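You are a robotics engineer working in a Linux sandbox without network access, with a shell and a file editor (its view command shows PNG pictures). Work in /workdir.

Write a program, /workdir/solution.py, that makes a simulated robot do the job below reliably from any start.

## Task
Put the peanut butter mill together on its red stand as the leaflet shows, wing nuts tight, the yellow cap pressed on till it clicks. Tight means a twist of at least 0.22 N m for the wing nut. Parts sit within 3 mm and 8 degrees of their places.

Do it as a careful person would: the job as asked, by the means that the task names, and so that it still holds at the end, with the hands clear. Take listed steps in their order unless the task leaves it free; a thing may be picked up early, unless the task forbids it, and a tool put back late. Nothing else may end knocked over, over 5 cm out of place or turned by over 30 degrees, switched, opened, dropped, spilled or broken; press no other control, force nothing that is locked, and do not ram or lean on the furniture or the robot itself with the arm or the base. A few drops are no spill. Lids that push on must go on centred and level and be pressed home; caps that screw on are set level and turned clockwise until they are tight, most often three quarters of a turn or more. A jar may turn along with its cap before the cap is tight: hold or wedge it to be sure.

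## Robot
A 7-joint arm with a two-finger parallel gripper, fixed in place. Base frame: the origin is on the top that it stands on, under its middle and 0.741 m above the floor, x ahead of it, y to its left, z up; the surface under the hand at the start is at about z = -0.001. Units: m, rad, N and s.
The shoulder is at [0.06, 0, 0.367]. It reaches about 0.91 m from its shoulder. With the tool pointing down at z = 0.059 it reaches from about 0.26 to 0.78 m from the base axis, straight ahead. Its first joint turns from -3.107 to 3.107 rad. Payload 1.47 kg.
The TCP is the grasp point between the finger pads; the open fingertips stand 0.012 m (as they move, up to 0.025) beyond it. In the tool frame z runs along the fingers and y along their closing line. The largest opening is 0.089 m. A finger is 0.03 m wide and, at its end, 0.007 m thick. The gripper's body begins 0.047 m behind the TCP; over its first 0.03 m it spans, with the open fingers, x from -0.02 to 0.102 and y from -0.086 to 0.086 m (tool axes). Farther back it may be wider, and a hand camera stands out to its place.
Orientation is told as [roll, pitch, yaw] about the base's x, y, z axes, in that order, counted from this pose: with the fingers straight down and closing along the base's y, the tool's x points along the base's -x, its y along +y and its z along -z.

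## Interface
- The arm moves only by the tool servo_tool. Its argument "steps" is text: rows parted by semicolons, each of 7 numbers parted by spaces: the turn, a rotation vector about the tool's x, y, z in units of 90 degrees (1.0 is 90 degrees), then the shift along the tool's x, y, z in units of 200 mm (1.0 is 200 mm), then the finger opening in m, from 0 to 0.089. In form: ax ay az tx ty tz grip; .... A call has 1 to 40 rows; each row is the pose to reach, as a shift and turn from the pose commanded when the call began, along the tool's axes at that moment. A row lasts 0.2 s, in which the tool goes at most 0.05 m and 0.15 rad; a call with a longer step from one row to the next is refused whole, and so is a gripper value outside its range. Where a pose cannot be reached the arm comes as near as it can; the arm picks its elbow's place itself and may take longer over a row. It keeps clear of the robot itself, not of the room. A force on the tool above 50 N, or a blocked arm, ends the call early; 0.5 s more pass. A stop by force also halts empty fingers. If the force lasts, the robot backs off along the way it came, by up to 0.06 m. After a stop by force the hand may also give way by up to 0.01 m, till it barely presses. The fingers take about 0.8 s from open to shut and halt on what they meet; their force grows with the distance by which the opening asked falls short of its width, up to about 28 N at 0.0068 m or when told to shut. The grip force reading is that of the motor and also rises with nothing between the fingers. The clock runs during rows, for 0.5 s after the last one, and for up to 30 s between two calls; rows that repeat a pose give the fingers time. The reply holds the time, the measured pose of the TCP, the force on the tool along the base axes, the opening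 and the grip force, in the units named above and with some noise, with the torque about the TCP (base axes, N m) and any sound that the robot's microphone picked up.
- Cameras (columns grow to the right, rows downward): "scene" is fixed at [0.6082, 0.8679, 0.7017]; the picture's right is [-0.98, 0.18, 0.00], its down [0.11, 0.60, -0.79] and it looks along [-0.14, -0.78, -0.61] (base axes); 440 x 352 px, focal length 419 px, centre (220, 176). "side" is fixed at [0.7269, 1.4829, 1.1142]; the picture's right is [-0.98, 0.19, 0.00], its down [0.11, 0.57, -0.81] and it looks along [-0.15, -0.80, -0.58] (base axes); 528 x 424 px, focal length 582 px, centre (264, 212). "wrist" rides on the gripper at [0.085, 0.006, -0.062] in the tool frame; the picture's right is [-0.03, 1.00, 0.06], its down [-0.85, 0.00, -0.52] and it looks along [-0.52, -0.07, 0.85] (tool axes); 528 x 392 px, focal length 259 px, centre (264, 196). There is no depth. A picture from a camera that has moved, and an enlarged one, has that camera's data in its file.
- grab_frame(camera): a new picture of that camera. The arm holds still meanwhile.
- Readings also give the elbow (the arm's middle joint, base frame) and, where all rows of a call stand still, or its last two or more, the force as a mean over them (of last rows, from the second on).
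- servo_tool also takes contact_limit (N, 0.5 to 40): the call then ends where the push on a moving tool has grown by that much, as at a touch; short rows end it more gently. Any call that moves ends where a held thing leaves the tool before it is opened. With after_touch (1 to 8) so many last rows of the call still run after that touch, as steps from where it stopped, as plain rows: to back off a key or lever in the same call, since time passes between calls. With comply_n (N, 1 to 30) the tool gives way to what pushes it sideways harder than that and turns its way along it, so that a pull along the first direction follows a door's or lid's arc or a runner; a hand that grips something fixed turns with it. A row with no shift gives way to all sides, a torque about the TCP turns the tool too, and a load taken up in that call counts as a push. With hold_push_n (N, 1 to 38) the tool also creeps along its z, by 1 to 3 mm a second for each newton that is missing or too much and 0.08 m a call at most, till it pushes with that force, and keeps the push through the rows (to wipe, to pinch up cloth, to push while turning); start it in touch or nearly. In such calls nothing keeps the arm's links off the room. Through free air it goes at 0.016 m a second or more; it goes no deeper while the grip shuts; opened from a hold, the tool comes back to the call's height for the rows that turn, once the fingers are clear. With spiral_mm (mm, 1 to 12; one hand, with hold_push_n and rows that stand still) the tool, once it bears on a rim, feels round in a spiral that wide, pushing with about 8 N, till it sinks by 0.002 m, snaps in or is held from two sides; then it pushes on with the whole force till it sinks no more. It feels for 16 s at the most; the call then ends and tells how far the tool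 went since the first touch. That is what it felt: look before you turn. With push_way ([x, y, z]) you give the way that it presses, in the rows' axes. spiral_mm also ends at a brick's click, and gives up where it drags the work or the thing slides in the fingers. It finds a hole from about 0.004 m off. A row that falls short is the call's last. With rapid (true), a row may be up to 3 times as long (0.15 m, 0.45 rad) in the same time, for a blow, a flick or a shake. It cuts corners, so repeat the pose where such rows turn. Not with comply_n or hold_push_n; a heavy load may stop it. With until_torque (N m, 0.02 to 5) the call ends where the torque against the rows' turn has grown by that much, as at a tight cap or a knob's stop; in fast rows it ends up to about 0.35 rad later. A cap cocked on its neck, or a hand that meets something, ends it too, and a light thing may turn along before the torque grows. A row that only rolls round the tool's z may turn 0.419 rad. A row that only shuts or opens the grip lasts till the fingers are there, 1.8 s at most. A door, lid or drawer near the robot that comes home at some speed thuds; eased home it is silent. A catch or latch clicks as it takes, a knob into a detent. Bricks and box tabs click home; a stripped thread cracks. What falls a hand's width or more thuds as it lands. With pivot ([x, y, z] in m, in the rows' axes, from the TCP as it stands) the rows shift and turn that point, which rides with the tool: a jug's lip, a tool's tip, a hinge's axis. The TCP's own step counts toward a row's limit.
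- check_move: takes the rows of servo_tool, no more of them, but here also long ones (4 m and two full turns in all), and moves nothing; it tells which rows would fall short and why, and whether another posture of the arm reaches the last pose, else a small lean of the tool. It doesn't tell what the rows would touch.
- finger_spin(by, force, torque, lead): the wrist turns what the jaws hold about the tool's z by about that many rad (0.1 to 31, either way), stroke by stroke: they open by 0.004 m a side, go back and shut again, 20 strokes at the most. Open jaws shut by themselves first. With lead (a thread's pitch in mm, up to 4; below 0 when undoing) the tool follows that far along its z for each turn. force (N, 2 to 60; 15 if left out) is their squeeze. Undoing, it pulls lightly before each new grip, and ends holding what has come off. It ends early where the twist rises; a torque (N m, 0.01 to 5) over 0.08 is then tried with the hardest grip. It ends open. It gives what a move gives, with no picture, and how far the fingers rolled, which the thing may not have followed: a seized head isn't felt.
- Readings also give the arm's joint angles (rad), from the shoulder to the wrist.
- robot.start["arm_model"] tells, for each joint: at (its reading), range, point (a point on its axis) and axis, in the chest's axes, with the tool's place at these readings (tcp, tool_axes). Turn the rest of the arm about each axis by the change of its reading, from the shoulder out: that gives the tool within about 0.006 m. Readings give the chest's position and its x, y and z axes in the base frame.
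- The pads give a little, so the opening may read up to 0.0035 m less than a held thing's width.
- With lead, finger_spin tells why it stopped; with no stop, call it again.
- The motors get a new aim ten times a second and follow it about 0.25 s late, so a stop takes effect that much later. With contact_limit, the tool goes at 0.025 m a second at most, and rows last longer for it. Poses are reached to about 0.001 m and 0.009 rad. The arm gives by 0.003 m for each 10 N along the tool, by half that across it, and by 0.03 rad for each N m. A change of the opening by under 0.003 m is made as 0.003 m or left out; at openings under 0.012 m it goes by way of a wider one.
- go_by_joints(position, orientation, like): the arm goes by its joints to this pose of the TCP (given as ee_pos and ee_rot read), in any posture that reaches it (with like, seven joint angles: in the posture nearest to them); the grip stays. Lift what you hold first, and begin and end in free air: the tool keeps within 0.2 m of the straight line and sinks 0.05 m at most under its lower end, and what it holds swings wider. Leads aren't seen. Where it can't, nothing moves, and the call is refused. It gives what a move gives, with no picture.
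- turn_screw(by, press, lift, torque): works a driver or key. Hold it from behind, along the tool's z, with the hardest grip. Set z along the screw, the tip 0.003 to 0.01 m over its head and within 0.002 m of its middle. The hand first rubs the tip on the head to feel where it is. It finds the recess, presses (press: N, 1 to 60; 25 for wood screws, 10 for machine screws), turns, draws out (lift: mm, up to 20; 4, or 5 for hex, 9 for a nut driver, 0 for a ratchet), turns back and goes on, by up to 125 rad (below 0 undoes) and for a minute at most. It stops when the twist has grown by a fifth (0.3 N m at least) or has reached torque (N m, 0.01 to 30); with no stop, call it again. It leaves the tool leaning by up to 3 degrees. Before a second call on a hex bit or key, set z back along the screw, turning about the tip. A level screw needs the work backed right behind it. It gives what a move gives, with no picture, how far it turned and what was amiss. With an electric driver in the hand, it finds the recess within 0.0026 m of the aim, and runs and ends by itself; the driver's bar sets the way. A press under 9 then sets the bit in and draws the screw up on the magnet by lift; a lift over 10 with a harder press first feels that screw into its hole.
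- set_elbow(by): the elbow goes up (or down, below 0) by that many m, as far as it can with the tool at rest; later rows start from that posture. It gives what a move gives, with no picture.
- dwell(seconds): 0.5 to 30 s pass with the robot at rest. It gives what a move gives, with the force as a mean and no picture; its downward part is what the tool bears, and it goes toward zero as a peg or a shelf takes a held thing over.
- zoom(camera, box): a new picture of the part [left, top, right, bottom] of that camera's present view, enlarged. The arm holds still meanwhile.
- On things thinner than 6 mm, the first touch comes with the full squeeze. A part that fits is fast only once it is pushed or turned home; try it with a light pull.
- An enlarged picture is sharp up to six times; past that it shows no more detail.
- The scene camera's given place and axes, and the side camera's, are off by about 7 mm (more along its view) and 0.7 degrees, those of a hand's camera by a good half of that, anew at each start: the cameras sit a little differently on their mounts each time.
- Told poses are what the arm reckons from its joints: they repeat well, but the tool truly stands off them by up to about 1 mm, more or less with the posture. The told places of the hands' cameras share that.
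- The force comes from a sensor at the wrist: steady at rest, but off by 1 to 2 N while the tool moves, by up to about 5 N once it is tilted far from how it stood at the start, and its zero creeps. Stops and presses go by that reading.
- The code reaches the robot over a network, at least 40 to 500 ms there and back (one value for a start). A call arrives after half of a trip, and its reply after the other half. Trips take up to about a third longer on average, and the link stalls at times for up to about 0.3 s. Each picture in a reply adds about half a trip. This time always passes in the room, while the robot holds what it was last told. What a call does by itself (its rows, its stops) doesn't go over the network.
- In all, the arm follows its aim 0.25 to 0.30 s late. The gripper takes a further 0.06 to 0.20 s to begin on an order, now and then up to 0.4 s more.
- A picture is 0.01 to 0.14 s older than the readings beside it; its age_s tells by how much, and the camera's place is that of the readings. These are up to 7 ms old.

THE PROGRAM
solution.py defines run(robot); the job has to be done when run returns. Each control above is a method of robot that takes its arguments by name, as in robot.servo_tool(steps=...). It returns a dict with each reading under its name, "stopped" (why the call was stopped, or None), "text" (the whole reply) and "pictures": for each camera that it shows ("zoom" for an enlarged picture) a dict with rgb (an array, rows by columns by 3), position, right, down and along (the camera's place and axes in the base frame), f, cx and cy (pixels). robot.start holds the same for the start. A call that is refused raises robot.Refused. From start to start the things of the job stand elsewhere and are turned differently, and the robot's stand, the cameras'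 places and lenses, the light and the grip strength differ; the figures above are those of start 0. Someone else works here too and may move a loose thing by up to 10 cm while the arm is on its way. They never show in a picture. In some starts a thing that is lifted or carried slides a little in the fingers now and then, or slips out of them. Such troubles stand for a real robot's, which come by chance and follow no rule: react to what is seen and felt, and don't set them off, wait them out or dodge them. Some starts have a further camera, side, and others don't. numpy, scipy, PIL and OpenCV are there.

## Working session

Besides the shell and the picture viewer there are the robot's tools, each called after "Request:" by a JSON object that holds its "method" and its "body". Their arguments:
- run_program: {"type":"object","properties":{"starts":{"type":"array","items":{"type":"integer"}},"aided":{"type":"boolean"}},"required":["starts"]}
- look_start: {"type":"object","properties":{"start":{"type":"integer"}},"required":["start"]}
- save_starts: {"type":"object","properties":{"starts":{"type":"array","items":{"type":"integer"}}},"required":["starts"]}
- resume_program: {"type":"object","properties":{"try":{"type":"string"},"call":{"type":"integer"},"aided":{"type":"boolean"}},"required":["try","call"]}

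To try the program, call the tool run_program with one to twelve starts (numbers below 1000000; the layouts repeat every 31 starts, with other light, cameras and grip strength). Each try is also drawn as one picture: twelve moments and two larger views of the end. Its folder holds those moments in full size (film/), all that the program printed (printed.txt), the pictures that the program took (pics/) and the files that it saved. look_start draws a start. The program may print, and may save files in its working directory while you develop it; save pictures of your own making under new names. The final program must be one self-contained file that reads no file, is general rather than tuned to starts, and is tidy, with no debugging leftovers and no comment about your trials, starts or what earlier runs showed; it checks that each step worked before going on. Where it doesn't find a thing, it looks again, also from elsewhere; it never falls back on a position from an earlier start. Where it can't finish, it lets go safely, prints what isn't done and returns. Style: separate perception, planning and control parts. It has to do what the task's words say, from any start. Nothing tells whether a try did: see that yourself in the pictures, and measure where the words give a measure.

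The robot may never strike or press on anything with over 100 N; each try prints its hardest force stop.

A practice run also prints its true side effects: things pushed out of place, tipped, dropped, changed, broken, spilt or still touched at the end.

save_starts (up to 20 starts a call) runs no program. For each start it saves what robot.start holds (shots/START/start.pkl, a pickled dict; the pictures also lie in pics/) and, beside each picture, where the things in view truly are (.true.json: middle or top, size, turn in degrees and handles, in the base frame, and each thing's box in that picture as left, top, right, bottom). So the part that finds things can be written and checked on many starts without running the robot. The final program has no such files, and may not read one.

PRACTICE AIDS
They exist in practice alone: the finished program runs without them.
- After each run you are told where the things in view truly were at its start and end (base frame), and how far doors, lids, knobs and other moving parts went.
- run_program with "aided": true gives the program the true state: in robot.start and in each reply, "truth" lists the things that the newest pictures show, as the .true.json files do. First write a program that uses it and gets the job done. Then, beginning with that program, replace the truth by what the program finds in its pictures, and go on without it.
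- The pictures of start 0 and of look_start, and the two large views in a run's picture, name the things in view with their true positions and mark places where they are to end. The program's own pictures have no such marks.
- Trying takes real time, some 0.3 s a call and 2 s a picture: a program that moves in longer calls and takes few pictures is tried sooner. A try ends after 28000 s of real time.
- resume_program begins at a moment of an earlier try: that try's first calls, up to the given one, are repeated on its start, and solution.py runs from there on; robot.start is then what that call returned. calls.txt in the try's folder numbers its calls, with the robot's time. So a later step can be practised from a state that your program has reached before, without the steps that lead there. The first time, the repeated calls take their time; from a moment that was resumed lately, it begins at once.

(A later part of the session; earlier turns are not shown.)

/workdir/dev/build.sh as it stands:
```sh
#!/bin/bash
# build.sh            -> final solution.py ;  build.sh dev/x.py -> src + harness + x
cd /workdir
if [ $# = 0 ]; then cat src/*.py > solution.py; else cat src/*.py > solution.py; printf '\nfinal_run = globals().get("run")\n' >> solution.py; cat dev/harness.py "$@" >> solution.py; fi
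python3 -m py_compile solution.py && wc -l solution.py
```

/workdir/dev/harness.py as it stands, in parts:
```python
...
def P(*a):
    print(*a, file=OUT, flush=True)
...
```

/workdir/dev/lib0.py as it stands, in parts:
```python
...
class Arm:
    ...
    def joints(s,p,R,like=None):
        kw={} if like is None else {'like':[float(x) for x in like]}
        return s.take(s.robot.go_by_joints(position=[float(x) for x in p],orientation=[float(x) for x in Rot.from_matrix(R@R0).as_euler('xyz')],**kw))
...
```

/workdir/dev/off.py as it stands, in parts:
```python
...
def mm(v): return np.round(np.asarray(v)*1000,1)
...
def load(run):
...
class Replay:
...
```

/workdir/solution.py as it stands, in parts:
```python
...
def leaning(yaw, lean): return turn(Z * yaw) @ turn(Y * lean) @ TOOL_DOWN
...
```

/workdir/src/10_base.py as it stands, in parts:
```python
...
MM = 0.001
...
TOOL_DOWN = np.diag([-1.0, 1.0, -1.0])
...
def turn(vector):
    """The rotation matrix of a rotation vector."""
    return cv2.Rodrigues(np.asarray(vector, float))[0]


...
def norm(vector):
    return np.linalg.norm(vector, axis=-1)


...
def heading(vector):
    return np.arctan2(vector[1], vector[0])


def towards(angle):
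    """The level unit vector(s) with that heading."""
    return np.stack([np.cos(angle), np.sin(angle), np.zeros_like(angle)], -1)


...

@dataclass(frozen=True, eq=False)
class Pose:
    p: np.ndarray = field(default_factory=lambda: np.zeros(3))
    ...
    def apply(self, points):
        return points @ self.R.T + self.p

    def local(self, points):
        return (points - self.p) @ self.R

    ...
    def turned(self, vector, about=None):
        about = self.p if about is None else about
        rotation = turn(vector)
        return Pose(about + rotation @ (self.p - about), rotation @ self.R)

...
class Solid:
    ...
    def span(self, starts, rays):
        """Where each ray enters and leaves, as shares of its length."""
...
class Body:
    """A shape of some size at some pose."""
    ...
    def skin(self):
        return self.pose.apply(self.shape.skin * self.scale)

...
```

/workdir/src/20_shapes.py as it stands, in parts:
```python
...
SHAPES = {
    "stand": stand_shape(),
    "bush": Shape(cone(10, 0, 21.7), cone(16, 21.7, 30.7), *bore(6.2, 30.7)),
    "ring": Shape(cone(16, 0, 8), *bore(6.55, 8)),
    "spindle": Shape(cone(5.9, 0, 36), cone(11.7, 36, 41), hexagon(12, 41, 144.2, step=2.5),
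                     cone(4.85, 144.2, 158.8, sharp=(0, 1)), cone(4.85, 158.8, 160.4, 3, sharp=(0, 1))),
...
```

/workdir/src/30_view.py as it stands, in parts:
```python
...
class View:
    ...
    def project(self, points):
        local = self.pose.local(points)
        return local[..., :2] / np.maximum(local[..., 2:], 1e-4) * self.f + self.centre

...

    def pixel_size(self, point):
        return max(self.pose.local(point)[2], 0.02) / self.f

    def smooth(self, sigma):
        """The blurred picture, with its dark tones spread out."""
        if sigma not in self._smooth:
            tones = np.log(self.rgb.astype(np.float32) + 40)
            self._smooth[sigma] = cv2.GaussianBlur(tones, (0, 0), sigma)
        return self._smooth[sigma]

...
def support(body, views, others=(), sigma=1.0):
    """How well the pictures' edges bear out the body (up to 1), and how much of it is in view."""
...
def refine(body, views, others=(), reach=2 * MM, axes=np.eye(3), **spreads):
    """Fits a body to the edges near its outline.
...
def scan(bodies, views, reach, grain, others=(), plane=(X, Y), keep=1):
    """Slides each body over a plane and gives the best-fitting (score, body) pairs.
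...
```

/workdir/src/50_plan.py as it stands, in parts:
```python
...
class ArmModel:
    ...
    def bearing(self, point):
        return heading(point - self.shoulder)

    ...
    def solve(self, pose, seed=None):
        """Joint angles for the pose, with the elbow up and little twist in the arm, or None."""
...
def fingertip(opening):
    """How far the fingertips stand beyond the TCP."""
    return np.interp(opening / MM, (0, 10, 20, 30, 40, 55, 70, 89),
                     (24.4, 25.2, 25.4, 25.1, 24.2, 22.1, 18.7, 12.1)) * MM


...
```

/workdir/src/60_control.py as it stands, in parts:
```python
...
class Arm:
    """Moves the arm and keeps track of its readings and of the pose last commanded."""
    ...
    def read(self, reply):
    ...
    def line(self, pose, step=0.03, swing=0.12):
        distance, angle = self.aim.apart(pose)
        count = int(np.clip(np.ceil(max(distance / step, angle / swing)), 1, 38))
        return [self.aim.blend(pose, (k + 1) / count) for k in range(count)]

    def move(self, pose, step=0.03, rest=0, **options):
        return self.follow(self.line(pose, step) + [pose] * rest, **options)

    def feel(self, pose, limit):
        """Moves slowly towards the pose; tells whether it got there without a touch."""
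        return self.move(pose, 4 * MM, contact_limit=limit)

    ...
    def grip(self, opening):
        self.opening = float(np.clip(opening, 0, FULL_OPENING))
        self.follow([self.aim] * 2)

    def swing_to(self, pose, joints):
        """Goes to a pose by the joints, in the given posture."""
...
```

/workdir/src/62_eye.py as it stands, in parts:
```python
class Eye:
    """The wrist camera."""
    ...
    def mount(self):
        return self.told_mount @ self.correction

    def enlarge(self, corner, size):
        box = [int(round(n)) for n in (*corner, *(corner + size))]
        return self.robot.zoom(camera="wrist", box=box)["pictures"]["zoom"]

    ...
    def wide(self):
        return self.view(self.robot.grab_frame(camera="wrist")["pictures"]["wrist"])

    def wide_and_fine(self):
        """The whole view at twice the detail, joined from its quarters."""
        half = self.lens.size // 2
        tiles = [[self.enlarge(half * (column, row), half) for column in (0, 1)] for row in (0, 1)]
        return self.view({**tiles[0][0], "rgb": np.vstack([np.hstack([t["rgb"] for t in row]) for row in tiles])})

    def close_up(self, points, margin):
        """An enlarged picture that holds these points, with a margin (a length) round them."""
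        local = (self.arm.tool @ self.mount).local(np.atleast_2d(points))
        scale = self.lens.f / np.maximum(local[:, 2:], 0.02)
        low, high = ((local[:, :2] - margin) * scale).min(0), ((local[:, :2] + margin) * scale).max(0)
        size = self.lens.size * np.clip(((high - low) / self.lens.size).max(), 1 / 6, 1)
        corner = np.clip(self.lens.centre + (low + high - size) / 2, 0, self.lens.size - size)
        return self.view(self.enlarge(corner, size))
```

Request:
{"method": "run_program", "body": {"starts": [0,11,22,25], "aided": true}}

```text
start 0: the program ran to its end; ended at 62 s after 57 calls; force stops 0; side effects: none; picture: runs/009_start0/film.png
truly, at the start (base frame, m): brass bush middle [0.414, 0.214, 0.015], turned -131.0 degrees; white thrust ring middle [0.542, -0.11, 0.003], turned -157.0 degrees; mill spindle middle [0.582, 0.249, 0.083], turned -179.0 degrees; toothed grinding plate middle [0.684, 0.03, 0.01], turned -133.0 degrees; feed worm middle [0.719, -0.057, 0.032], turned 64.0 degrees; red upper plate middle [0.346, -0.1, 0.012], turned -142.0 degrees; black spacer middle [0.376, 0.066, 0.008], turned -21.0 degrees; blue spring middle [0.209, 0.132, 0.007], turned -70.0 degrees; black spacer middle [0.293, 0.222, 0.008], turned 24.0 degrees; blue spring middle [0.248, -0.05, 0.007], turned -171.0 degrees; steel hopper middle [0.842, 0.166, 0.028], turned -73.0 degrees; mill crank middle [0.448, -0.192, 0.029], turned -68.0 degrees; wing nut middle [0.526, 0.332, 0.008], turned -48.0 degrees; wing nut middle [0.152, -0.044, 0.008], turned -130.0 degrees; yellow end cap middle [0.501, 0.406, 0.007], turned -36.0 degrees; leaflet middle [0.673, -0.272, 0.13], turned -141.0 degrees
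truly, at the end (base frame, m): brass bush middle [0.414, 0.214, 0.015], turned -131.0 degrees; white thrust ring middle [0.542, -0.11, 0.003], turned -157.0 degrees; mill spindle middle [0.582, 0.249, 0.083], turned -179.0 degrees; toothed grinding plate middle [0.684, 0.03, 0.01], turned -133.0 degrees; feed worm middle [0.719, -0.057, 0.032], turned 64.0 degrees; red upper plate middle [0.346, -0.1, 0.012], turned -142.0 degrees; black spacer middle [0.376, 0.066, 0.008], turned -21.0 degrees; blue spring middle [0.209, 0.132, 0.007], turned -70.0 degrees; black spacer middle [0.293, 0.222, 0.008], turned 24.0 degrees; blue spring middle [0.248, -0.05, 0.007], turned -171.0 degrees; steel hopper middle [0.842, 0.166, 0.028], turned -73.0 degrees; mill crank middle [0.448, -0.192, 0.029], turned -68.0 degrees; wing nut middle [0.526, 0.332, 0.008], turned -48.0 degrees; wing nut middle [0.152, -0.044, 0.008], turned -130.0 degrees; yellow end cap middle [0.501, 0.406, 0.007], turned -36.0 degrees; leaflet middle [0.673, -0.272, 0.13], turned -141.0 degrees
solution.py:933: RuntimeWarning: All-NaN slice encountered
  red = np.nan_to_num(np.nanmedian(reds, 0)) * (np.isfinite(reds).sum(0) > 2)
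calls 57 real 54 cpu 2 sim 59.6

start 11: the program ran to its end; ended at 52 s after 52 calls; force stops 0; side effects: none; picture: runs/009_start11/film.png
truly, at the start (base frame, m): brass bush middle [0.709, 0.363, 0.012], turned -136.0 degrees; white thrust ring middle [0.527, 0.211, 0.001], turned -39.0 degrees; mill spindle middle [0.58, 0.258, 0.078], turned 61.0 degrees; toothed grinding plate middle [0.306, 0.176, 0.007], turned 8.0 degrees; feed worm middle [0.578, -0.011, 0.029], turned 137.0 degrees; red upper plate middle [0.353, -0.085, 0.01], turned 37.0 degrees; black spacer middle [0.568, -0.054, 0.006], turned 160.0 degrees; blue spring middle [0.155, -0.021, 0.005], turned 149.0 degrees; black spacer middle [0.445, -0.093, 0.006], turned 114.0 degrees; blue spring middle [0.458, 0.29, 0.005], turned -111.0 degrees; steel hopper middle [0.821, 0.349, 0.025], turned 166.0 degrees; mill crank middle [0.348, -0.19, 0.026], turned 21.0 degrees; wing nut middle [0.334, 0.11, 0.005], turned -65.0 degrees; wing nut middle [0.666, -0.03, 0.005], turned 88.0 degrees; yellow end cap middle [0.271, 0.044, 0.005], turned -161.0 degrees; spindle block middle [0.58, 0.258, 0.017], turned -128.0 degrees
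truly, at the end (base frame, m): brass bush middle [0.709, 0.363, 0.012], turned -136.0 degrees; white thrust ring middle [0.527, 0.211, 0.001], turned -39.0 degrees; mill spindle middle [0.58, 0.258, 0.078], turned 61.0 degrees; toothed grinding plate middle [0.306, 0.176, 0.007], turned 8.0 degrees; feed worm middle [0.578, -0.011, 0.029], turned 137.0 degrees; red upper plate middle [0.353, -0.085, 0.01], turned 37.0 degrees; black spacer middle [0.568, -0.054, 0.006], turned 160.0 degrees; blue spring middle [0.155, -0.021, 0.005], turned 149.0 degrees; black spacer middle [0.445, -0.093, 0.006], turned 114.0 degrees; blue spring middle [0.458, 0.29, 0.005], turned -111.0 degrees; steel hopper middle [0.821, 0.349, 0.025], turned 166.0 degrees; mill crank middle [0.348, -0.19, 0.026], turned 21.0 degrees; wing nut middle [0.334, 0.11, 0.005], turned -65.0 degrees; wing nut middle [0.666, -0.03, 0.005], turned 88.0 degrees; yellow end cap middle [0.271, 0.044, 0.005], turned -161.0 degrees; spindle block middle [0.58, 0.258, 0.017], turned -128.0 degrees
solution.py:933: RuntimeWarning: All-NaN slice encountered
  red = np.nan_to_num(np.nanmedian(reds, 0)) * (np.isfinite(reds).sum(0) > 2)
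calls 52 real 47 cpu 2 sim 50.9

start 22: the program ran to its end; ended at 59 s after 52 calls; force stops 0; side effects: none; picture: runs/009_start22/film.png
truly, at the start (base frame, m): brass bush middle [0.414, 0.195, 0.011], turned 132.0 degrees; white thrust ring middle [0.691, 0.126, 0.0], turned 58.0 degrees; mill spindle middle [0.713, 0.344, 0.079], turned 158.0 degrees; toothed grinding plate middle [0.642, 0.478, 0.006], turned 164.0 degrees; feed worm middle [0.847, 0.289, 0.028], turned 40.0 degrees; red upper plate middle [0.309, 0.242, 0.009], turned -131.0 degrees; black spacer middle [0.498, 0.345, 0.005], turned -48.0 degrees; blue spring middle [0.566, 0.299, 0.004], turned -16.0 degrees; black spacer middle [0.507, -0.029, 0.005], turned -84.0 degrees; steel hopper middle [0.833, 0.193, 0.025], turned -35.0 degrees; mill crank middle [0.663, 0.007, 0.025], turned 49.0 degrees; wing nut middle [0.441, -0.124, 0.005], turned 40.0 degrees; wing nut middle [0.349, -0.105, 0.005], turned 40.0 degrees; yellow end cap middle [0.639, 0.275, 0.004], turned 119.0 degrees
truly, at the end (base frame, m): brass bush middle [0.414, 0.195, 0.011], turned 132.0 degrees; white thrust ring middle [0.691, 0.126, 0.0], turned 58.0 degrees; mill spindle middle [0.713, 0.344, 0.079], turned 158.0 degrees; toothed grinding plate middle [0.642, 0.478, 0.006], turned 164.0 degrees; feed worm middle [0.847, 0.289, 0.028], turned 40.0 degrees; red upper plate middle [0.309, 0.242, 0.009], turned -131.0 degrees; black spacer middle [0.498, 0.345, 0.005], turned -48.0 degrees; blue spring middle [0.566, 0.299, 0.004], turned -16.0 degrees; black spacer middle [0.507, -0.029, 0.005], turned -84.0 degrees; blue spring middle [0.283, -0.134, 0.004], turned -138.0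 degrees; steel hopper middle [0.833, 0.193, 0.025], turned -35.0 degrees; mill crank middle [0.663, 0.007, 0.025], turned 49.0 degrees; wing nut middle [0.441, -0.124, 0.005], turned 40.0 degrees; wing nut middle [0.349, -0.105, 0.005], turned 40.0 degrees; yellow end cap middle [0.639, 0.275, 0.004], turned 119.0 degrees
solution.py:933: RuntimeWarning: All-NaN slice encountered
  red = np.nan_to_num(np.nanmedian(reds, 0)) * (np.isfinite(reds).sum(0) > 2)
calls 52 real 52 cpu 2 sim 57.5

start 25: the program ran to its end; ended at 34 s after 49 calls; force stops 2, the hardest at 85 N; side effects: none; picture: runs/009_start25/film.png
truly, at the start (base frame, m): brass bush middle [0.12, -0.219, 0.011], turned 4.0 degrees; white thrust ring middle [0.186, -0.478, 0.0], turned -164.0 degrees; mill spindle middle [0.233, -0.292, 0.075], turned -99.0 degrees; toothed grinding plate middle [0.339, -0.487, 0.006], turned 62.0 degrees; feed worm middle [0.343, -0.275, 0.027], turned 28.0 degrees; red upper plate middle [0.651, -0.058, 0.008], turned -83.0 degrees; black spacer middle [0.308, -0.156, 0.005], turned -157.0 degrees; blue spring middle [0.546, -0.341, 0.004], turned 171.0 degrees; black spacer middle [0.309, -0.376, 0.005], turned -112.0 degrees; blue spring middle [0.667, -0.315, 0.004], turned -99.0 degrees; steel hopper middle [0.345, -0.089, 0.024], turned -69.0 degrees; mill crank middle [0.512, -0.057, 0.024], turned 79.0 degrees; wing nut middle [0.794, -0.111, 0.004], turned 139.0 degrees; wing nut middle [0.386, -0.375, 0.004], turned 138.0 degrees; yellow end cap middle [0.717, -0.228, 0.004], turned -24.0 degrees; spindle block middle [0.233, -0.292, 0.015], turned 15.0 degrees
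truly, at the end (base frame, m): brass bush middle [0.12, -0.219, 0.011], turned 4.0 degrees; white thrust ring middle [0.186, -0.478, 0.0], turned -164.0 degrees; mill spindle middle [0.233, -0.292, 0.075], turned -99.0 degrees; toothed grinding plate middle [0.339, -0.487, 0.006], turned 62.0 degrees; feed worm middle [0.343, -0.275, 0.027], turned 28.0 degrees; red upper plate middle [0.651, -0.058, 0.008], turned -83.0 degrees; black spacer middle [0.308, -0.156, 0.005], turned -157.0 degrees; blue spring middle [0.546, -0.341, 0.004], turned 171.0 degrees; black spacer middle [0.309, -0.376, 0.005], turned -112.0 degrees; blue spring middle [0.667, -0.315, 0.004], turned -99.0 degrees; steel hopper middle [0.345, -0.089, 0.024], turned -69.0 degrees; mill crank middle [0.512, -0.057, 0.024], turned 79.0 degrees; wing nut middle [0.794, -0.111, 0.004], turned 139.0 degrees; wing nut middle [0.386, -0.375, 0.004], turned 138.0 degrees; yellow end cap middle [0.717, -0.228, 0.004], turned -24.0 degrees; leaflet middle [0.449, 0.151, 0.138], turned 6.0 degrees
solution.py:933: RuntimeWarning: All-NaN slice encountered
  red = np.nan_to_num(np.nanmedian(reds, 0)) * (np.isfinite(reds).sum(0) > 2)
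calls 49 real 37 cpu 2 sim 33.5
```

```bash
cd /workdir; ls runs; cut -c1-220 $(ls -d runs/* | tail -1)/out.txt | grep -v zoom
```

```text
003_start5
004_start31
005_start9
006_start9
007_start9
008_start9
009_start0
009_start11
009_start22
009_start25
[-0.03 -0.02 -1.  ]
  [1] go_by t4  [ 255.9 -382.7  501.9] F [-0.1  0.1 -0.7] M [-0.05 -0.03  0.01] w 89.0 0.1 
[-0.02 -0.03 -1.  ]
  [6] go_by t6  [ 426.4 -225.   501.1] F [-0.4  0.5 -0.5] M [-0.08 -0.08 -0.01] w 89.0 0.2 
[-0.   -0.04 -1.  ]
  [11] go_by t8  [489.3   1.1 501.9] F [-0.7  0.8 -0.3] M [-0.11 -0.12 -0.05] w 89.0 0.1 
[ 0.02 -0.03 -1.  ]
  [16] go_by t10  [424.6 225.7 501.6] F [-0.8  0.8  0. ] M [-0.1  -0.1  -0.07] w 89.0 0.0 
[ 0.03 -0.02 -1.  ]
  [21] go_by t12  [360.6 301.3 504. ] F [-3.1 -5.4 -0.3] M [ 0.21 -0.16  0.  ] w 80.6 0.0 stops so far: 1, the hardest at 85 N | stopped: the force on the tool passed its limit at 85 N (the readings are from after the st
  [22] go_by t13  [358.4 303.5 501.4] F [ 1.1 -0.9 -1.8] M [-0.14 -0.08 -0.07] w 80.0 0.0 stops so far: 2, the hardest at 85 N | stopped: the force on the tool passed its limit at 79 N (the readings are from after the st
  [23] go_by t15  [520.4  -1.  434.5] F [ 0.   0.  -0.1] M [-0.01  0.01  0.  ] w 80.6 0.2 stops so far: 2, the hardest at 85 N
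  [28] go_by t18  [ 311.2 -386.2  434.6] F [-0.2  0.1 -0.2] M [-0.02 -0.02  0.  ] w 80.6 0.0 stops so far: 2, the hardest at 85 N
stand [ 0.48 -0.2   0.08]
  [33] go_by t23  [ 407.6 -243.2  365.4] F [ 0.   0.1 -0.1] M [-0.01  0.    0.  ] w 80.6 0.0 stops so far: 2, the hardest at 85 N
  [34] grab_frame 
  [36] go_by t25  [ 528.3 -277.   365.4] F [-0.1  0.1 -0.4] M [-0.02 -0.01  0.  ] w 80.6 0.1 stops so far: 2, the hardest at 85 N
  [37] grab_frame 
  [39] go_by t28  [ 561.6 -155.4  365.3] F [-0.1  0.1  0. ] M [-0.01 -0.02  0.  ] w 80.6 0.0 stops so far: 2, the hardest at 85 N
  [40] grab_frame 
  [42] go_by t31  [ 440.9 -123.5  364.9] F [ 0.   0.2 -0.2] M [-0.02 -0.02  0.  ] w 80.6 0.0 stops so far: 2, the hardest at 85 N
  [43] grab_frame 
  [45] go_by t34  [ 461.1 -134.3  345.1] F [-2.   1.8  0.7] M [-0.18 -0.11 -0.26] w 80.6 0.1 stops so far: 2, the hardest at 85 N
```

View /workdir/runs/009_start25/film.png

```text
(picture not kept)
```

```bash
cd /workdir && cat > dev/t5.py <<'E'
exec(open('dev/off.py').read())
import json
T={}
for s in range(40):
    for f in glob.glob(f'shots/{s}/pics/*.true.json'):
        for t in json.load(open(f))['things']:
            d=T.setdefault(s%31,[])
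            if not any(u['name']==t['name'] and norm(np.array(u['centre'][:2])-t['centre'][:2])<.01 for u in d): d.append(t)
pickle.dump(T,open('dev/truth.pkl','wb'))
for s in range(31):
    st=pickle.load(open(f'shots/{s}/start.pkl','rb'))
    L=[t for t in T[s] if t['name']=='leaflet']; C=np.array([t['centre'] for t in T[s] if t['name']!='leaflet'])
    if not L: print(s,'no leaflet',st['ee_pos'],st['ee_rot'],C.mean(0)); continue
    L=L[0]; F=Pose(np.array(L['centre'])*[1,1,0],turn(Z*np.radians(L['yaw'])))
    if F.local(C.mean(0))[1]>0: F=F.turned(Z*np.pi)
    c=F.local(C)
    print(s,len(C),'size',np.array(L['size']),'tcp',F.local(np.array(st['ee_pos'])),np.array(st['ee_rot']),'base',F.local(np.zeros(3))[:2],'x',np.r_[c[:,0].min(),c[:,0].max()],'y',np.r_[c[:,1].min(),c[:,1].max()],'yaw',round(np.degrees(F.yaw)))
print(set(t['name'] for d in T.values() for t in d))
E
python3 dev/t5.py
```

```text
0 15 size [0.41 0.19 0.26] tcp [ 0.11 -0.2   0.35] [ 0.  0. -0.] base [ 0.35 -0.63] x [-0.41  0.26] y [-0.64 -0.14] yaw -141
1 16 size [0.4  0.18 0.25] tcp [-0.01 -0.26  0.38] [0. 0. 0.] base [ 0.43 -0.46] x [-0.38  0.32] y [-0.58 -0.1 ] yaw -145
2 16 size [0.45 0.2  0.28] tcp [ 0.16 -0.14  0.35] [ 0.  0. -0.] base [ 0.35 -0.62] x [-0.44  0.33] y [-0.61 -0.2 ] yaw 171
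3 no leaflet [0.4588, 0.2366, 0.3141] [0.0, 0.0, 0.0] [0.49 0.08 0.02]
4 no leaflet [0.2847, 0.2639, 0.3073] [0.0, 0.0, 0.0] [0.48 0.22 0.02]
5 no leaflet [0.3738, 0.1169, 0.372] [0.0, 0.0, 0.0] [0.47 0.09 0.01]
6 15 size [0.4  0.18 0.25] tcp [ 0.25 -0.18  0.39] [0. 0. 0.] base [ 0.44 -0.59] x [-0.35  0.3 ] y [-0.55 -0.18] yaw -144
7 no leaflet [0.3898, -0.0377, 0.3671] [0.0, 0.0, 0.0] [ 0.41 -0.2   0.01]
8 15 size [0.45 0.21 0.28] tcp [ 0.2  -0.18  0.35] [0. 0. 0.] base [ 0.3  -0.63] x [-0.39  0.23] y [-0.58 -0.16] yaw -129
9 no leaflet [0.4381, -0.0227, 0.3905] [-0.002, -0.002, -0.002] [0.47 0.05 0.01]
10 no leaflet [0.3108, 0.3616, 0.3067] [0.0, 0.0, -0.002] [0.47 0.21 0.02]
11 no leaflet [0.4415, 0.0585, 0.3639] [0.0, 0.0, 0.0] [0.48 0.1  0.02]
12 15 size [0.44 0.2  0.28] tcp [-0.04 -0.21  0.37] [ 0. -0.  0.] base [ 0.19 -0.61] x [-0.46  0.25] y [-0.47 -0.06] yaw -135
13 no leaflet [0.4576, 0.0418, 0.3179] [0.0, 0.0, 0.0] [0.47 0.25 0.02]
14 no leaflet [0.3665, 0.3884, 0.3787] [0.0, -0.002, 0.002] [0.48 0.26 0.01]
15 no leaflet [0.4018, 0.351, 0.3747] [-0.002, 0.0, -0.002] [0.5  0.08 0.01]
16 15 size [0.39 0.18 0.25] tcp [ 0.23 -0.22  0.31] [0. 0. 0.] base [ 0.33 -0.66] x [-0.28  0.37] y [-0.58 -0.07] yaw -121
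17 15 size [0.42 0.19 0.27] tcp [-0.03 -0.22  0.37] [0. 0. 0.] base [ 0.27 -0.65] x [-0.51  0.18] y [-0.56 -0.16] yaw -124
18 no leaflet [0.4237, 0.0823, 0.3522] [-0.002, 0.0, -0.002] [0.46 0.11 0.02]
19 no leaflet [0.428, 0.0297, 0.3129] [0.0, 0.0, 0.0] [ 0.52 -0.07  0.02]
20 15 size [0.4  0.18 0.25] tcp [ 0.07 -0.26  0.32] [0. 0. 0.] base [ 0.33 -0.64] x [-0.48  0.26] y [-0.56 -0.05] yaw -173
21 no leaflet [0.4408, 0.246, 0.3561] [0.0, -0.002, 0.0] [0.48 0.07 0.01]
22 no leaflet [0.1912, 0.3314, 0.2957] [0.0, 0.0, 0.0] [0.58 0.18 0.02]
23 no leaflet [0.2324, 0.2924, 0.3224] [0.0, 0.0, -0.001] [0.33 0.34 0.01]
24 no leaflet [0.4496, 0.1126, 0.3053] [0.002, -0.002, 0.0] [0.47 0.12 0.01]
25 no leaflet [0.3775, -0.2654, 0.3236] [0.0, 0.002, 0.0] [ 0.42 -0.26  0.01]
26 no leaflet [0.2634, 0.4062, 0.3346] [0.0, 0.0, 0.0] [0.48 0.25 0.02]
27 no leaflet [0.4834, 0.2225, 0.3572] [0.0, -0.002, 0.0] [0.49 0.15 0.02]
28 no leaflet [0.3177, 0.42, 0.3597] [0.0, 0.0, 0.0] [0.46 0.19 0.02]
29 no leaflet [0.3667, 0.1396, 0.3794] [-0.002, 0.0, 0.0] [0.45 0.1  0.02]
30 no leaflet [0.4897, -0.0016, 0.2929] [0.0, 0.0, 0.0] [0.42 0.06 0.01]
{'steel hopper', 'feed worm', 'red upper plate', 'spindle block', 'toothed grinding plate', 'white thrust ring', 'blue spring', 'leaflet', 'brass bush', 'mill crank', 'wing nut', 'mill spindle', 'black spacer', 'yellow end cap'}
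```

```bash
cd /workdir
python3 - <<'E'
import re
s=open('/workdir/src/10_base.py').read()
s=s.replace('''@dataclass(frozen=True, eq=False)
class Pose:''','''def leaning(yaw, lean=0.0):
    """Tool axes with a level closing line and the camera's side towards yaw.

    The fingers point down, and by the lean towards the camera's side.
    """
    return turn(Z * (yaw + np.pi)) @ turn(Y * lean) @ TOOL_DOWN


def circle(count, period=2 * np.pi):
    return np.arange(count) * period / count


@dataclass(frozen=True, eq=False)
class Pose:''')
open('/workdir/src/10_base.py','w').write(s)
s=open('/workdir/src/30_view.py').read()
s=s.replace('''    def pixel_size(self, point):''','''    def open_pixels(self):
        """A mask of the pixels that the hand leaves free."""
        covered = np.zeros(self.size[::-1], np.uint8)
        for piece in self.hand.shape.pieces:
            points = self.hand.pose.apply(piece.skin)
            points = points[self.pose.local(points)[:, 2] > 0.015]
            if len(points):
                hull = cv2.convexHull(self.project(points).astype(np.int32))
                cv2.fillConvexPoly(covered, hull, 1)
                cv2.polylines(covered, [hull], True, 1, int(0.06 * self.f))
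        return 1 - covered

    def pixel_size(self, point):''')
open('/workdir/src/30_view.py','w').write(s)
E
cat > src/35_survey.py <<'E'
# =============================================================================
# Perception: the survey of the table
# =============================================================================

class Chart:
    """A square grid on a level plane."""

    def __init__(self, middle, half, cell):
        self.corner, self.cell, self.count = middle - half * (X + Y), cell, int(2 * half / cell)

    def points(self, cells):
        return self.corner + np.asarray(cells, float) @ [X, Y] * self.cell

    def cells(self, points):
        return (points - self.corner)[..., :2] / self.cell

    def draw(self, view, image):
        """An image of that view as it falls on the plane."""
        lens = np.array([[view.f, 0, view.centre[0]], [0, view.f, view.centre[1]], Z])
        plane = np.column_stack([X * self.cell, Y * self.cell, self.corner - view.pose.p])
        return cv2.warpPerspective(image, lens @ view.pose.R.T @ plane, (self.count,) * 2,
                                   flags=cv2.INTER_LINEAR | cv2.WARP_INVERSE_MAP)

    def peaks(self, image, apart, least):
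        """The places of the image's peaks, highest first."""
        image = image.astype(np.float32)
        while image.max() > least:
            cell = cv2.minMaxLoc(image)[3]
            yield self.points(cell)
            cv2.circle(image, cell, int(apart / self.cell), least - 1, -1)


def find_stand(views, near):
    """The stand, from the reddest places that the views show, or None."""
    chart = Chart(near * [1, 1, 0] + 0.07 * Z, 0.6, 5 * MM)
    red = seen = 0
    for view in views:
        mask = chart.draw(view, view.open_pixels())
        red, seen = red + mask * (chart.draw(view, view.smooth(2.2)) @ [1, -1, 0]), seen + mask
    red = cv2.blur(red / np.maximum(seen, 1), (19, 19))
    for place in itertools.islice(chart.peaks(red, 0.08, 0.1), 4):
        guesses = [Body(SHAPES["stand"], Pose(place - 0.075 * Z, turn(Z * yaw)), 0.96) for yaw in circle(30)]
        fits = [refine(body, views, reach=8 * MM, x=0.02, y=0.02, z=0.003, yaw=0.2, scale=0.03)
                for _, body in scan(guesses, views, 0.05, 6 * MM, keep=4)]
        score, stand = max(((support(fit, views)[0], fit) for fit in fits), key=lambda pair: pair[0])
        if score > 0.35:
            return stand
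    return None


E
cat > dev/e6.py <<'E'
def main(robot):
    arm = Arm(robot); eye = Eye(robot, arm)
    def go(pose):
        q = arm.model.solve(pose)
        return q is not None and arm.swing_to(pose, q)
    T = list(robot.start['truth'])
    def note():
        for t in robot.truth:
            if not any(u['name'] == t['name'] and norm(np.array(u['centre']) - t['centre']) < .01 for u in T): T.append(t)
    views = []
    p0 = arm.tool.p * [1, 1, 0] + 0.42 * Z; az = arm.model.bearing(p0)
    ds = [-2.36, -0.79, 0.79, 2.36][::-1 if arm.joints[6] < 0 else 1]
    for d in ds:
        if go(Pose(p0, leaning(az + d))): views.append(eye.wide()); note()
        else: P('no pan', d)
    stand = find_stand(views, p0)
    P('stand', stand and (stand.pose.p, np.degrees(stand.pose.yaw), stand.scale, support(stand, views)))
    c = stand.pose.p; az = arm.model.bearing(c)
    assert norm(c - np.mean([t['centre'] for t in T], 0)) < 0.25
    down = np.arctan2(-eye.mount.R[0, 2], eye.mount.R[2, 2])
    for d in np.array([-2.6, -1.57, -0.52, 0.52, 1.57, 2.6])[::-1 if arm.joints[6] < 0 else 1]:
        p = c + 0.2 * towards(az + d) + 0.56 * Z
        ok = False
        for yaw, lean in ((0.6 * d, down), (0.3 * d, down), (0.6 * d, 0.25), (0.3 * d, 0.25), (0.3 * d, 0.8)):
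            R = leaning(az + yaw, lean)
            if go(Pose(p - R @ eye.mount.p, R)): ok = True; break
        P('ring', d, ok, yaw, lean)
        if ok: eye.wide_and_fine(); note(); eye.close_up(stand.skin[::20], 0.008); note()
    lf = [t for t in T if t['name'] == 'leaflet']
    if lf:
        L = np.array(lf[0]['centre'])
        if go(Pose(c + 0.33 * Z, leaning(heading(c - L)))) or go(Pose(c + 0.33 * Z, leaning(heading(c - L) + .4))) or go(Pose(c + 0.33 * Z, leaning(heading(c - L) - .4))): eye.wide_and_fine(); note()
    pickle.dump(T, open('truth.pkl', 'wb'))
    C = np.array([t['centre'] for t in T] + [c]); Rr = np.array([max(t['size']) / 2 for t in T] + [.13])
    opts = [c + r * towards(a) for r in (.2, .24, .28) for a in circle(36)]
    opts = [o for o in opts if .3 < arm.model.span(o) < .62 and abs(stand.pose.local(o)[1]) < .16]
    o = max(opts, key=lambda o: (norm((C - o)[:, :2]) - Rr).min()); P('free', (norm((C - o)[:, :2]) - Rr).min())
    if (norm((C - o)[:, :2]) - Rr).min() > .06:
        R = leaning(arm.model.bearing(o)); o[2] = 0
        arm.grip(0.02); go(Pose(o + .33 * Z, R)); arm.move(Pose(o + .04 * Z, R)); arm.feel(Pose(o + .005 * Z, R), 2.5)
        P('touch', mm(arm.tool.p - fingertip(arm.width) * Z), arm.force); arm.move(Pose(o + .1 * Z, R))
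E
cat > dev/t6.py <<'E'
exec(open('dev/off.py').read())
for d in sorted(glob.glob('runs/009*')):
    rec=load(d); rb=Replay(rec); arm=Arm(rb); eye=Eye(rb,arm)
    vs=[eye.view(r['pictures']['wrist']) for n,k,r in rec if n=='grab_frame']
    t=time.time(); s=find_stand(vs,arm.tool.p); print(d,s.pose.p,s.pose.yaw,s.scale,support(s,vs),time.time()-t)
rb.n=6; v=eye.wide_and_fine(); im=draw([s],v,1.5,False); m=cv2.resize(v.open_pixels(),im.shape[1::-1]); im[m==0]+=np.uint8([60,0,0]); cv2.imwrite('v/a.png',im)
E
python3 dev/t6.py
```

```text
runs/009_start0 [0.49 0.04 0.  ] -2.4769915006743597 0.9658197531574554 (np.float64(0.6816344188958784), np.float64(1.0)) 4.885212659835815
runs/009_start11 [ 0.47  0.07 -0.01] -2.3215645790988475 0.9564955984336759 (np.float64(0.7104093366973899), np.float64(1.0)) 4.924146413803101
runs/009_start22 [ 0.53  0.14 -0.01] -2.3431831260417457 0.967722430771905 (np.float64(0.656833881479959), np.float64(1.0)) 4.392631530761719
runs/009_start25 [ 0.49 -0.2   0.01] 0.0489760149277807 0.9011169209682609 (np.float64(0.7577494264466742), np.float64(1.0)) 3.6752073764801025
```

View /workdir/v/a.png

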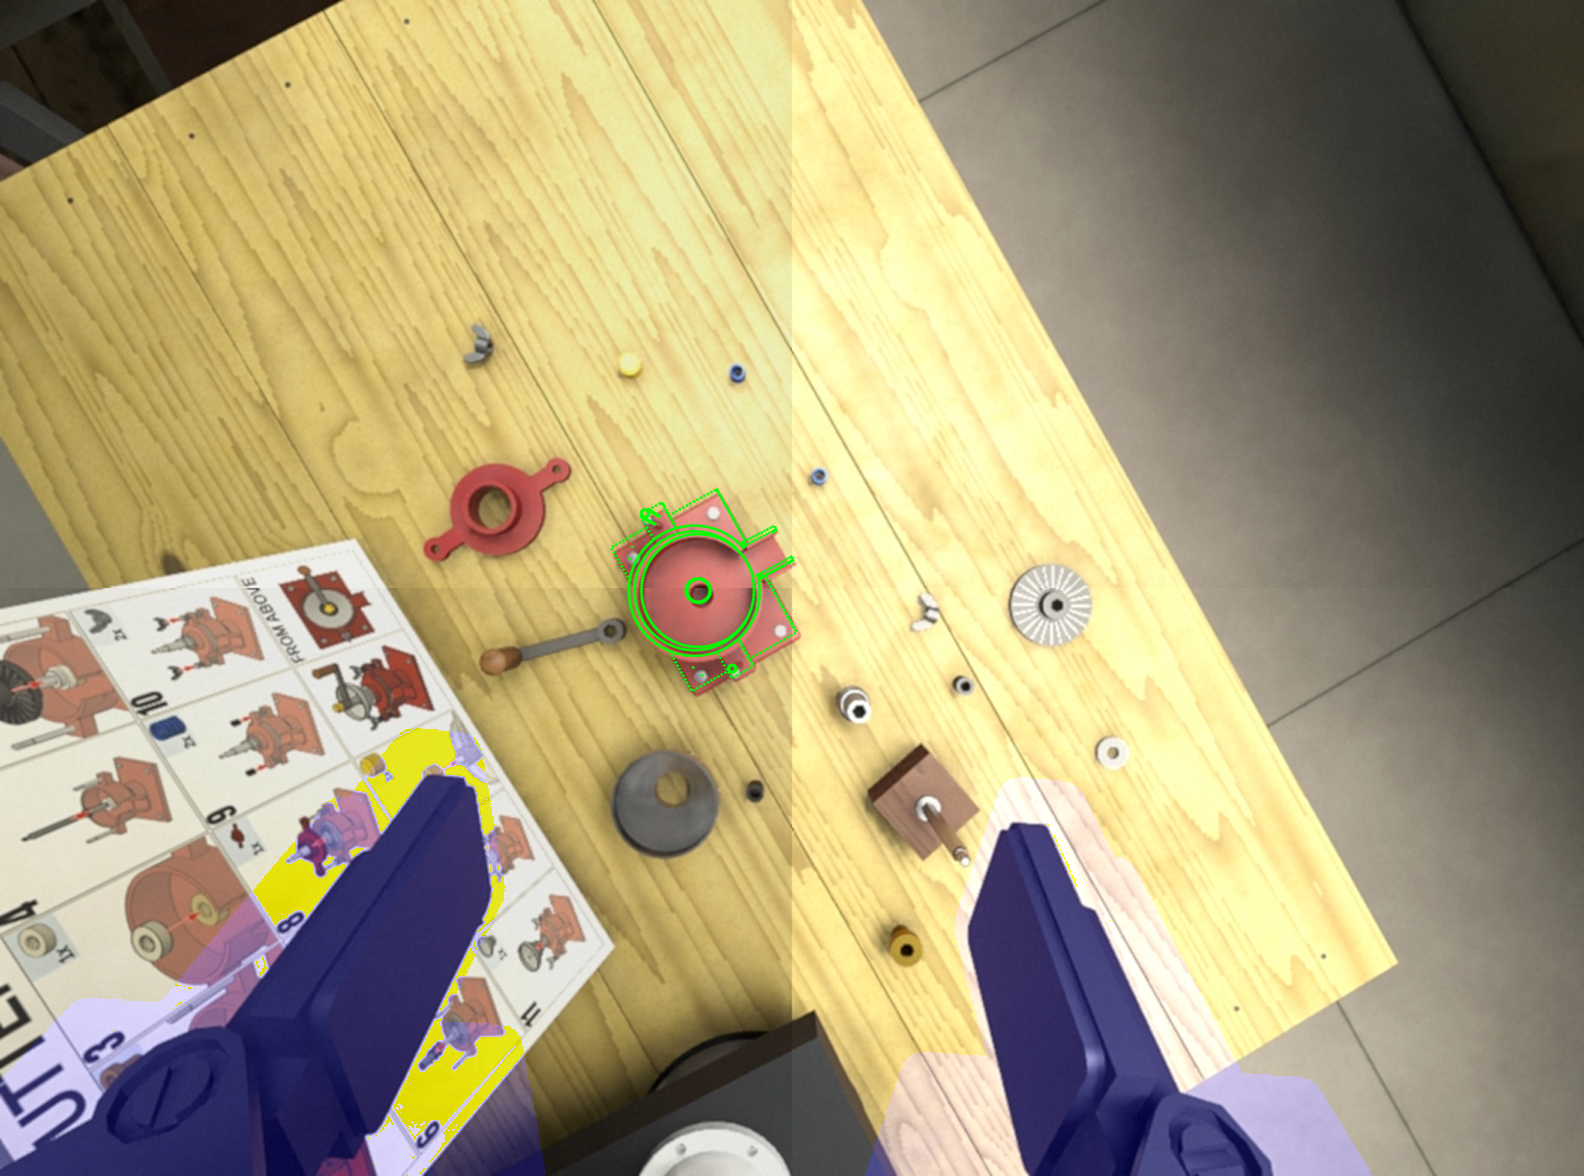

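```bash
cd /workdir && python3 - <<'E'
s=open('src/62_eye.py').read()
a=s.index('    def wide_and_fine'); b=s.index('    def close_up')
s=s[:a]+'''    def quarters(self):
        size = 0.55 * self.lens.size
        return [self.view(self.enlarge((self.lens.size - size) * corner, size))
                for corner in itertools.product((0, 1), repeat=2)]

'''+s[b:]
open('src/62_eye.py','w').write(s)
s=open('dev/e6.py').read()
s=s.replace("if ok: eye.wide_and_fine(); note();","if ok: eye.wide(); note(); eye.quarters();")
s=s.replace("eye.wide_and_fine(); note()","eye.wide(); note(); eye.close_up(L, .17)")
open('dev/e6.py','w').write(s)
E
dev/build.sh dev/e6.py
```

```text
1024 solution.py
```

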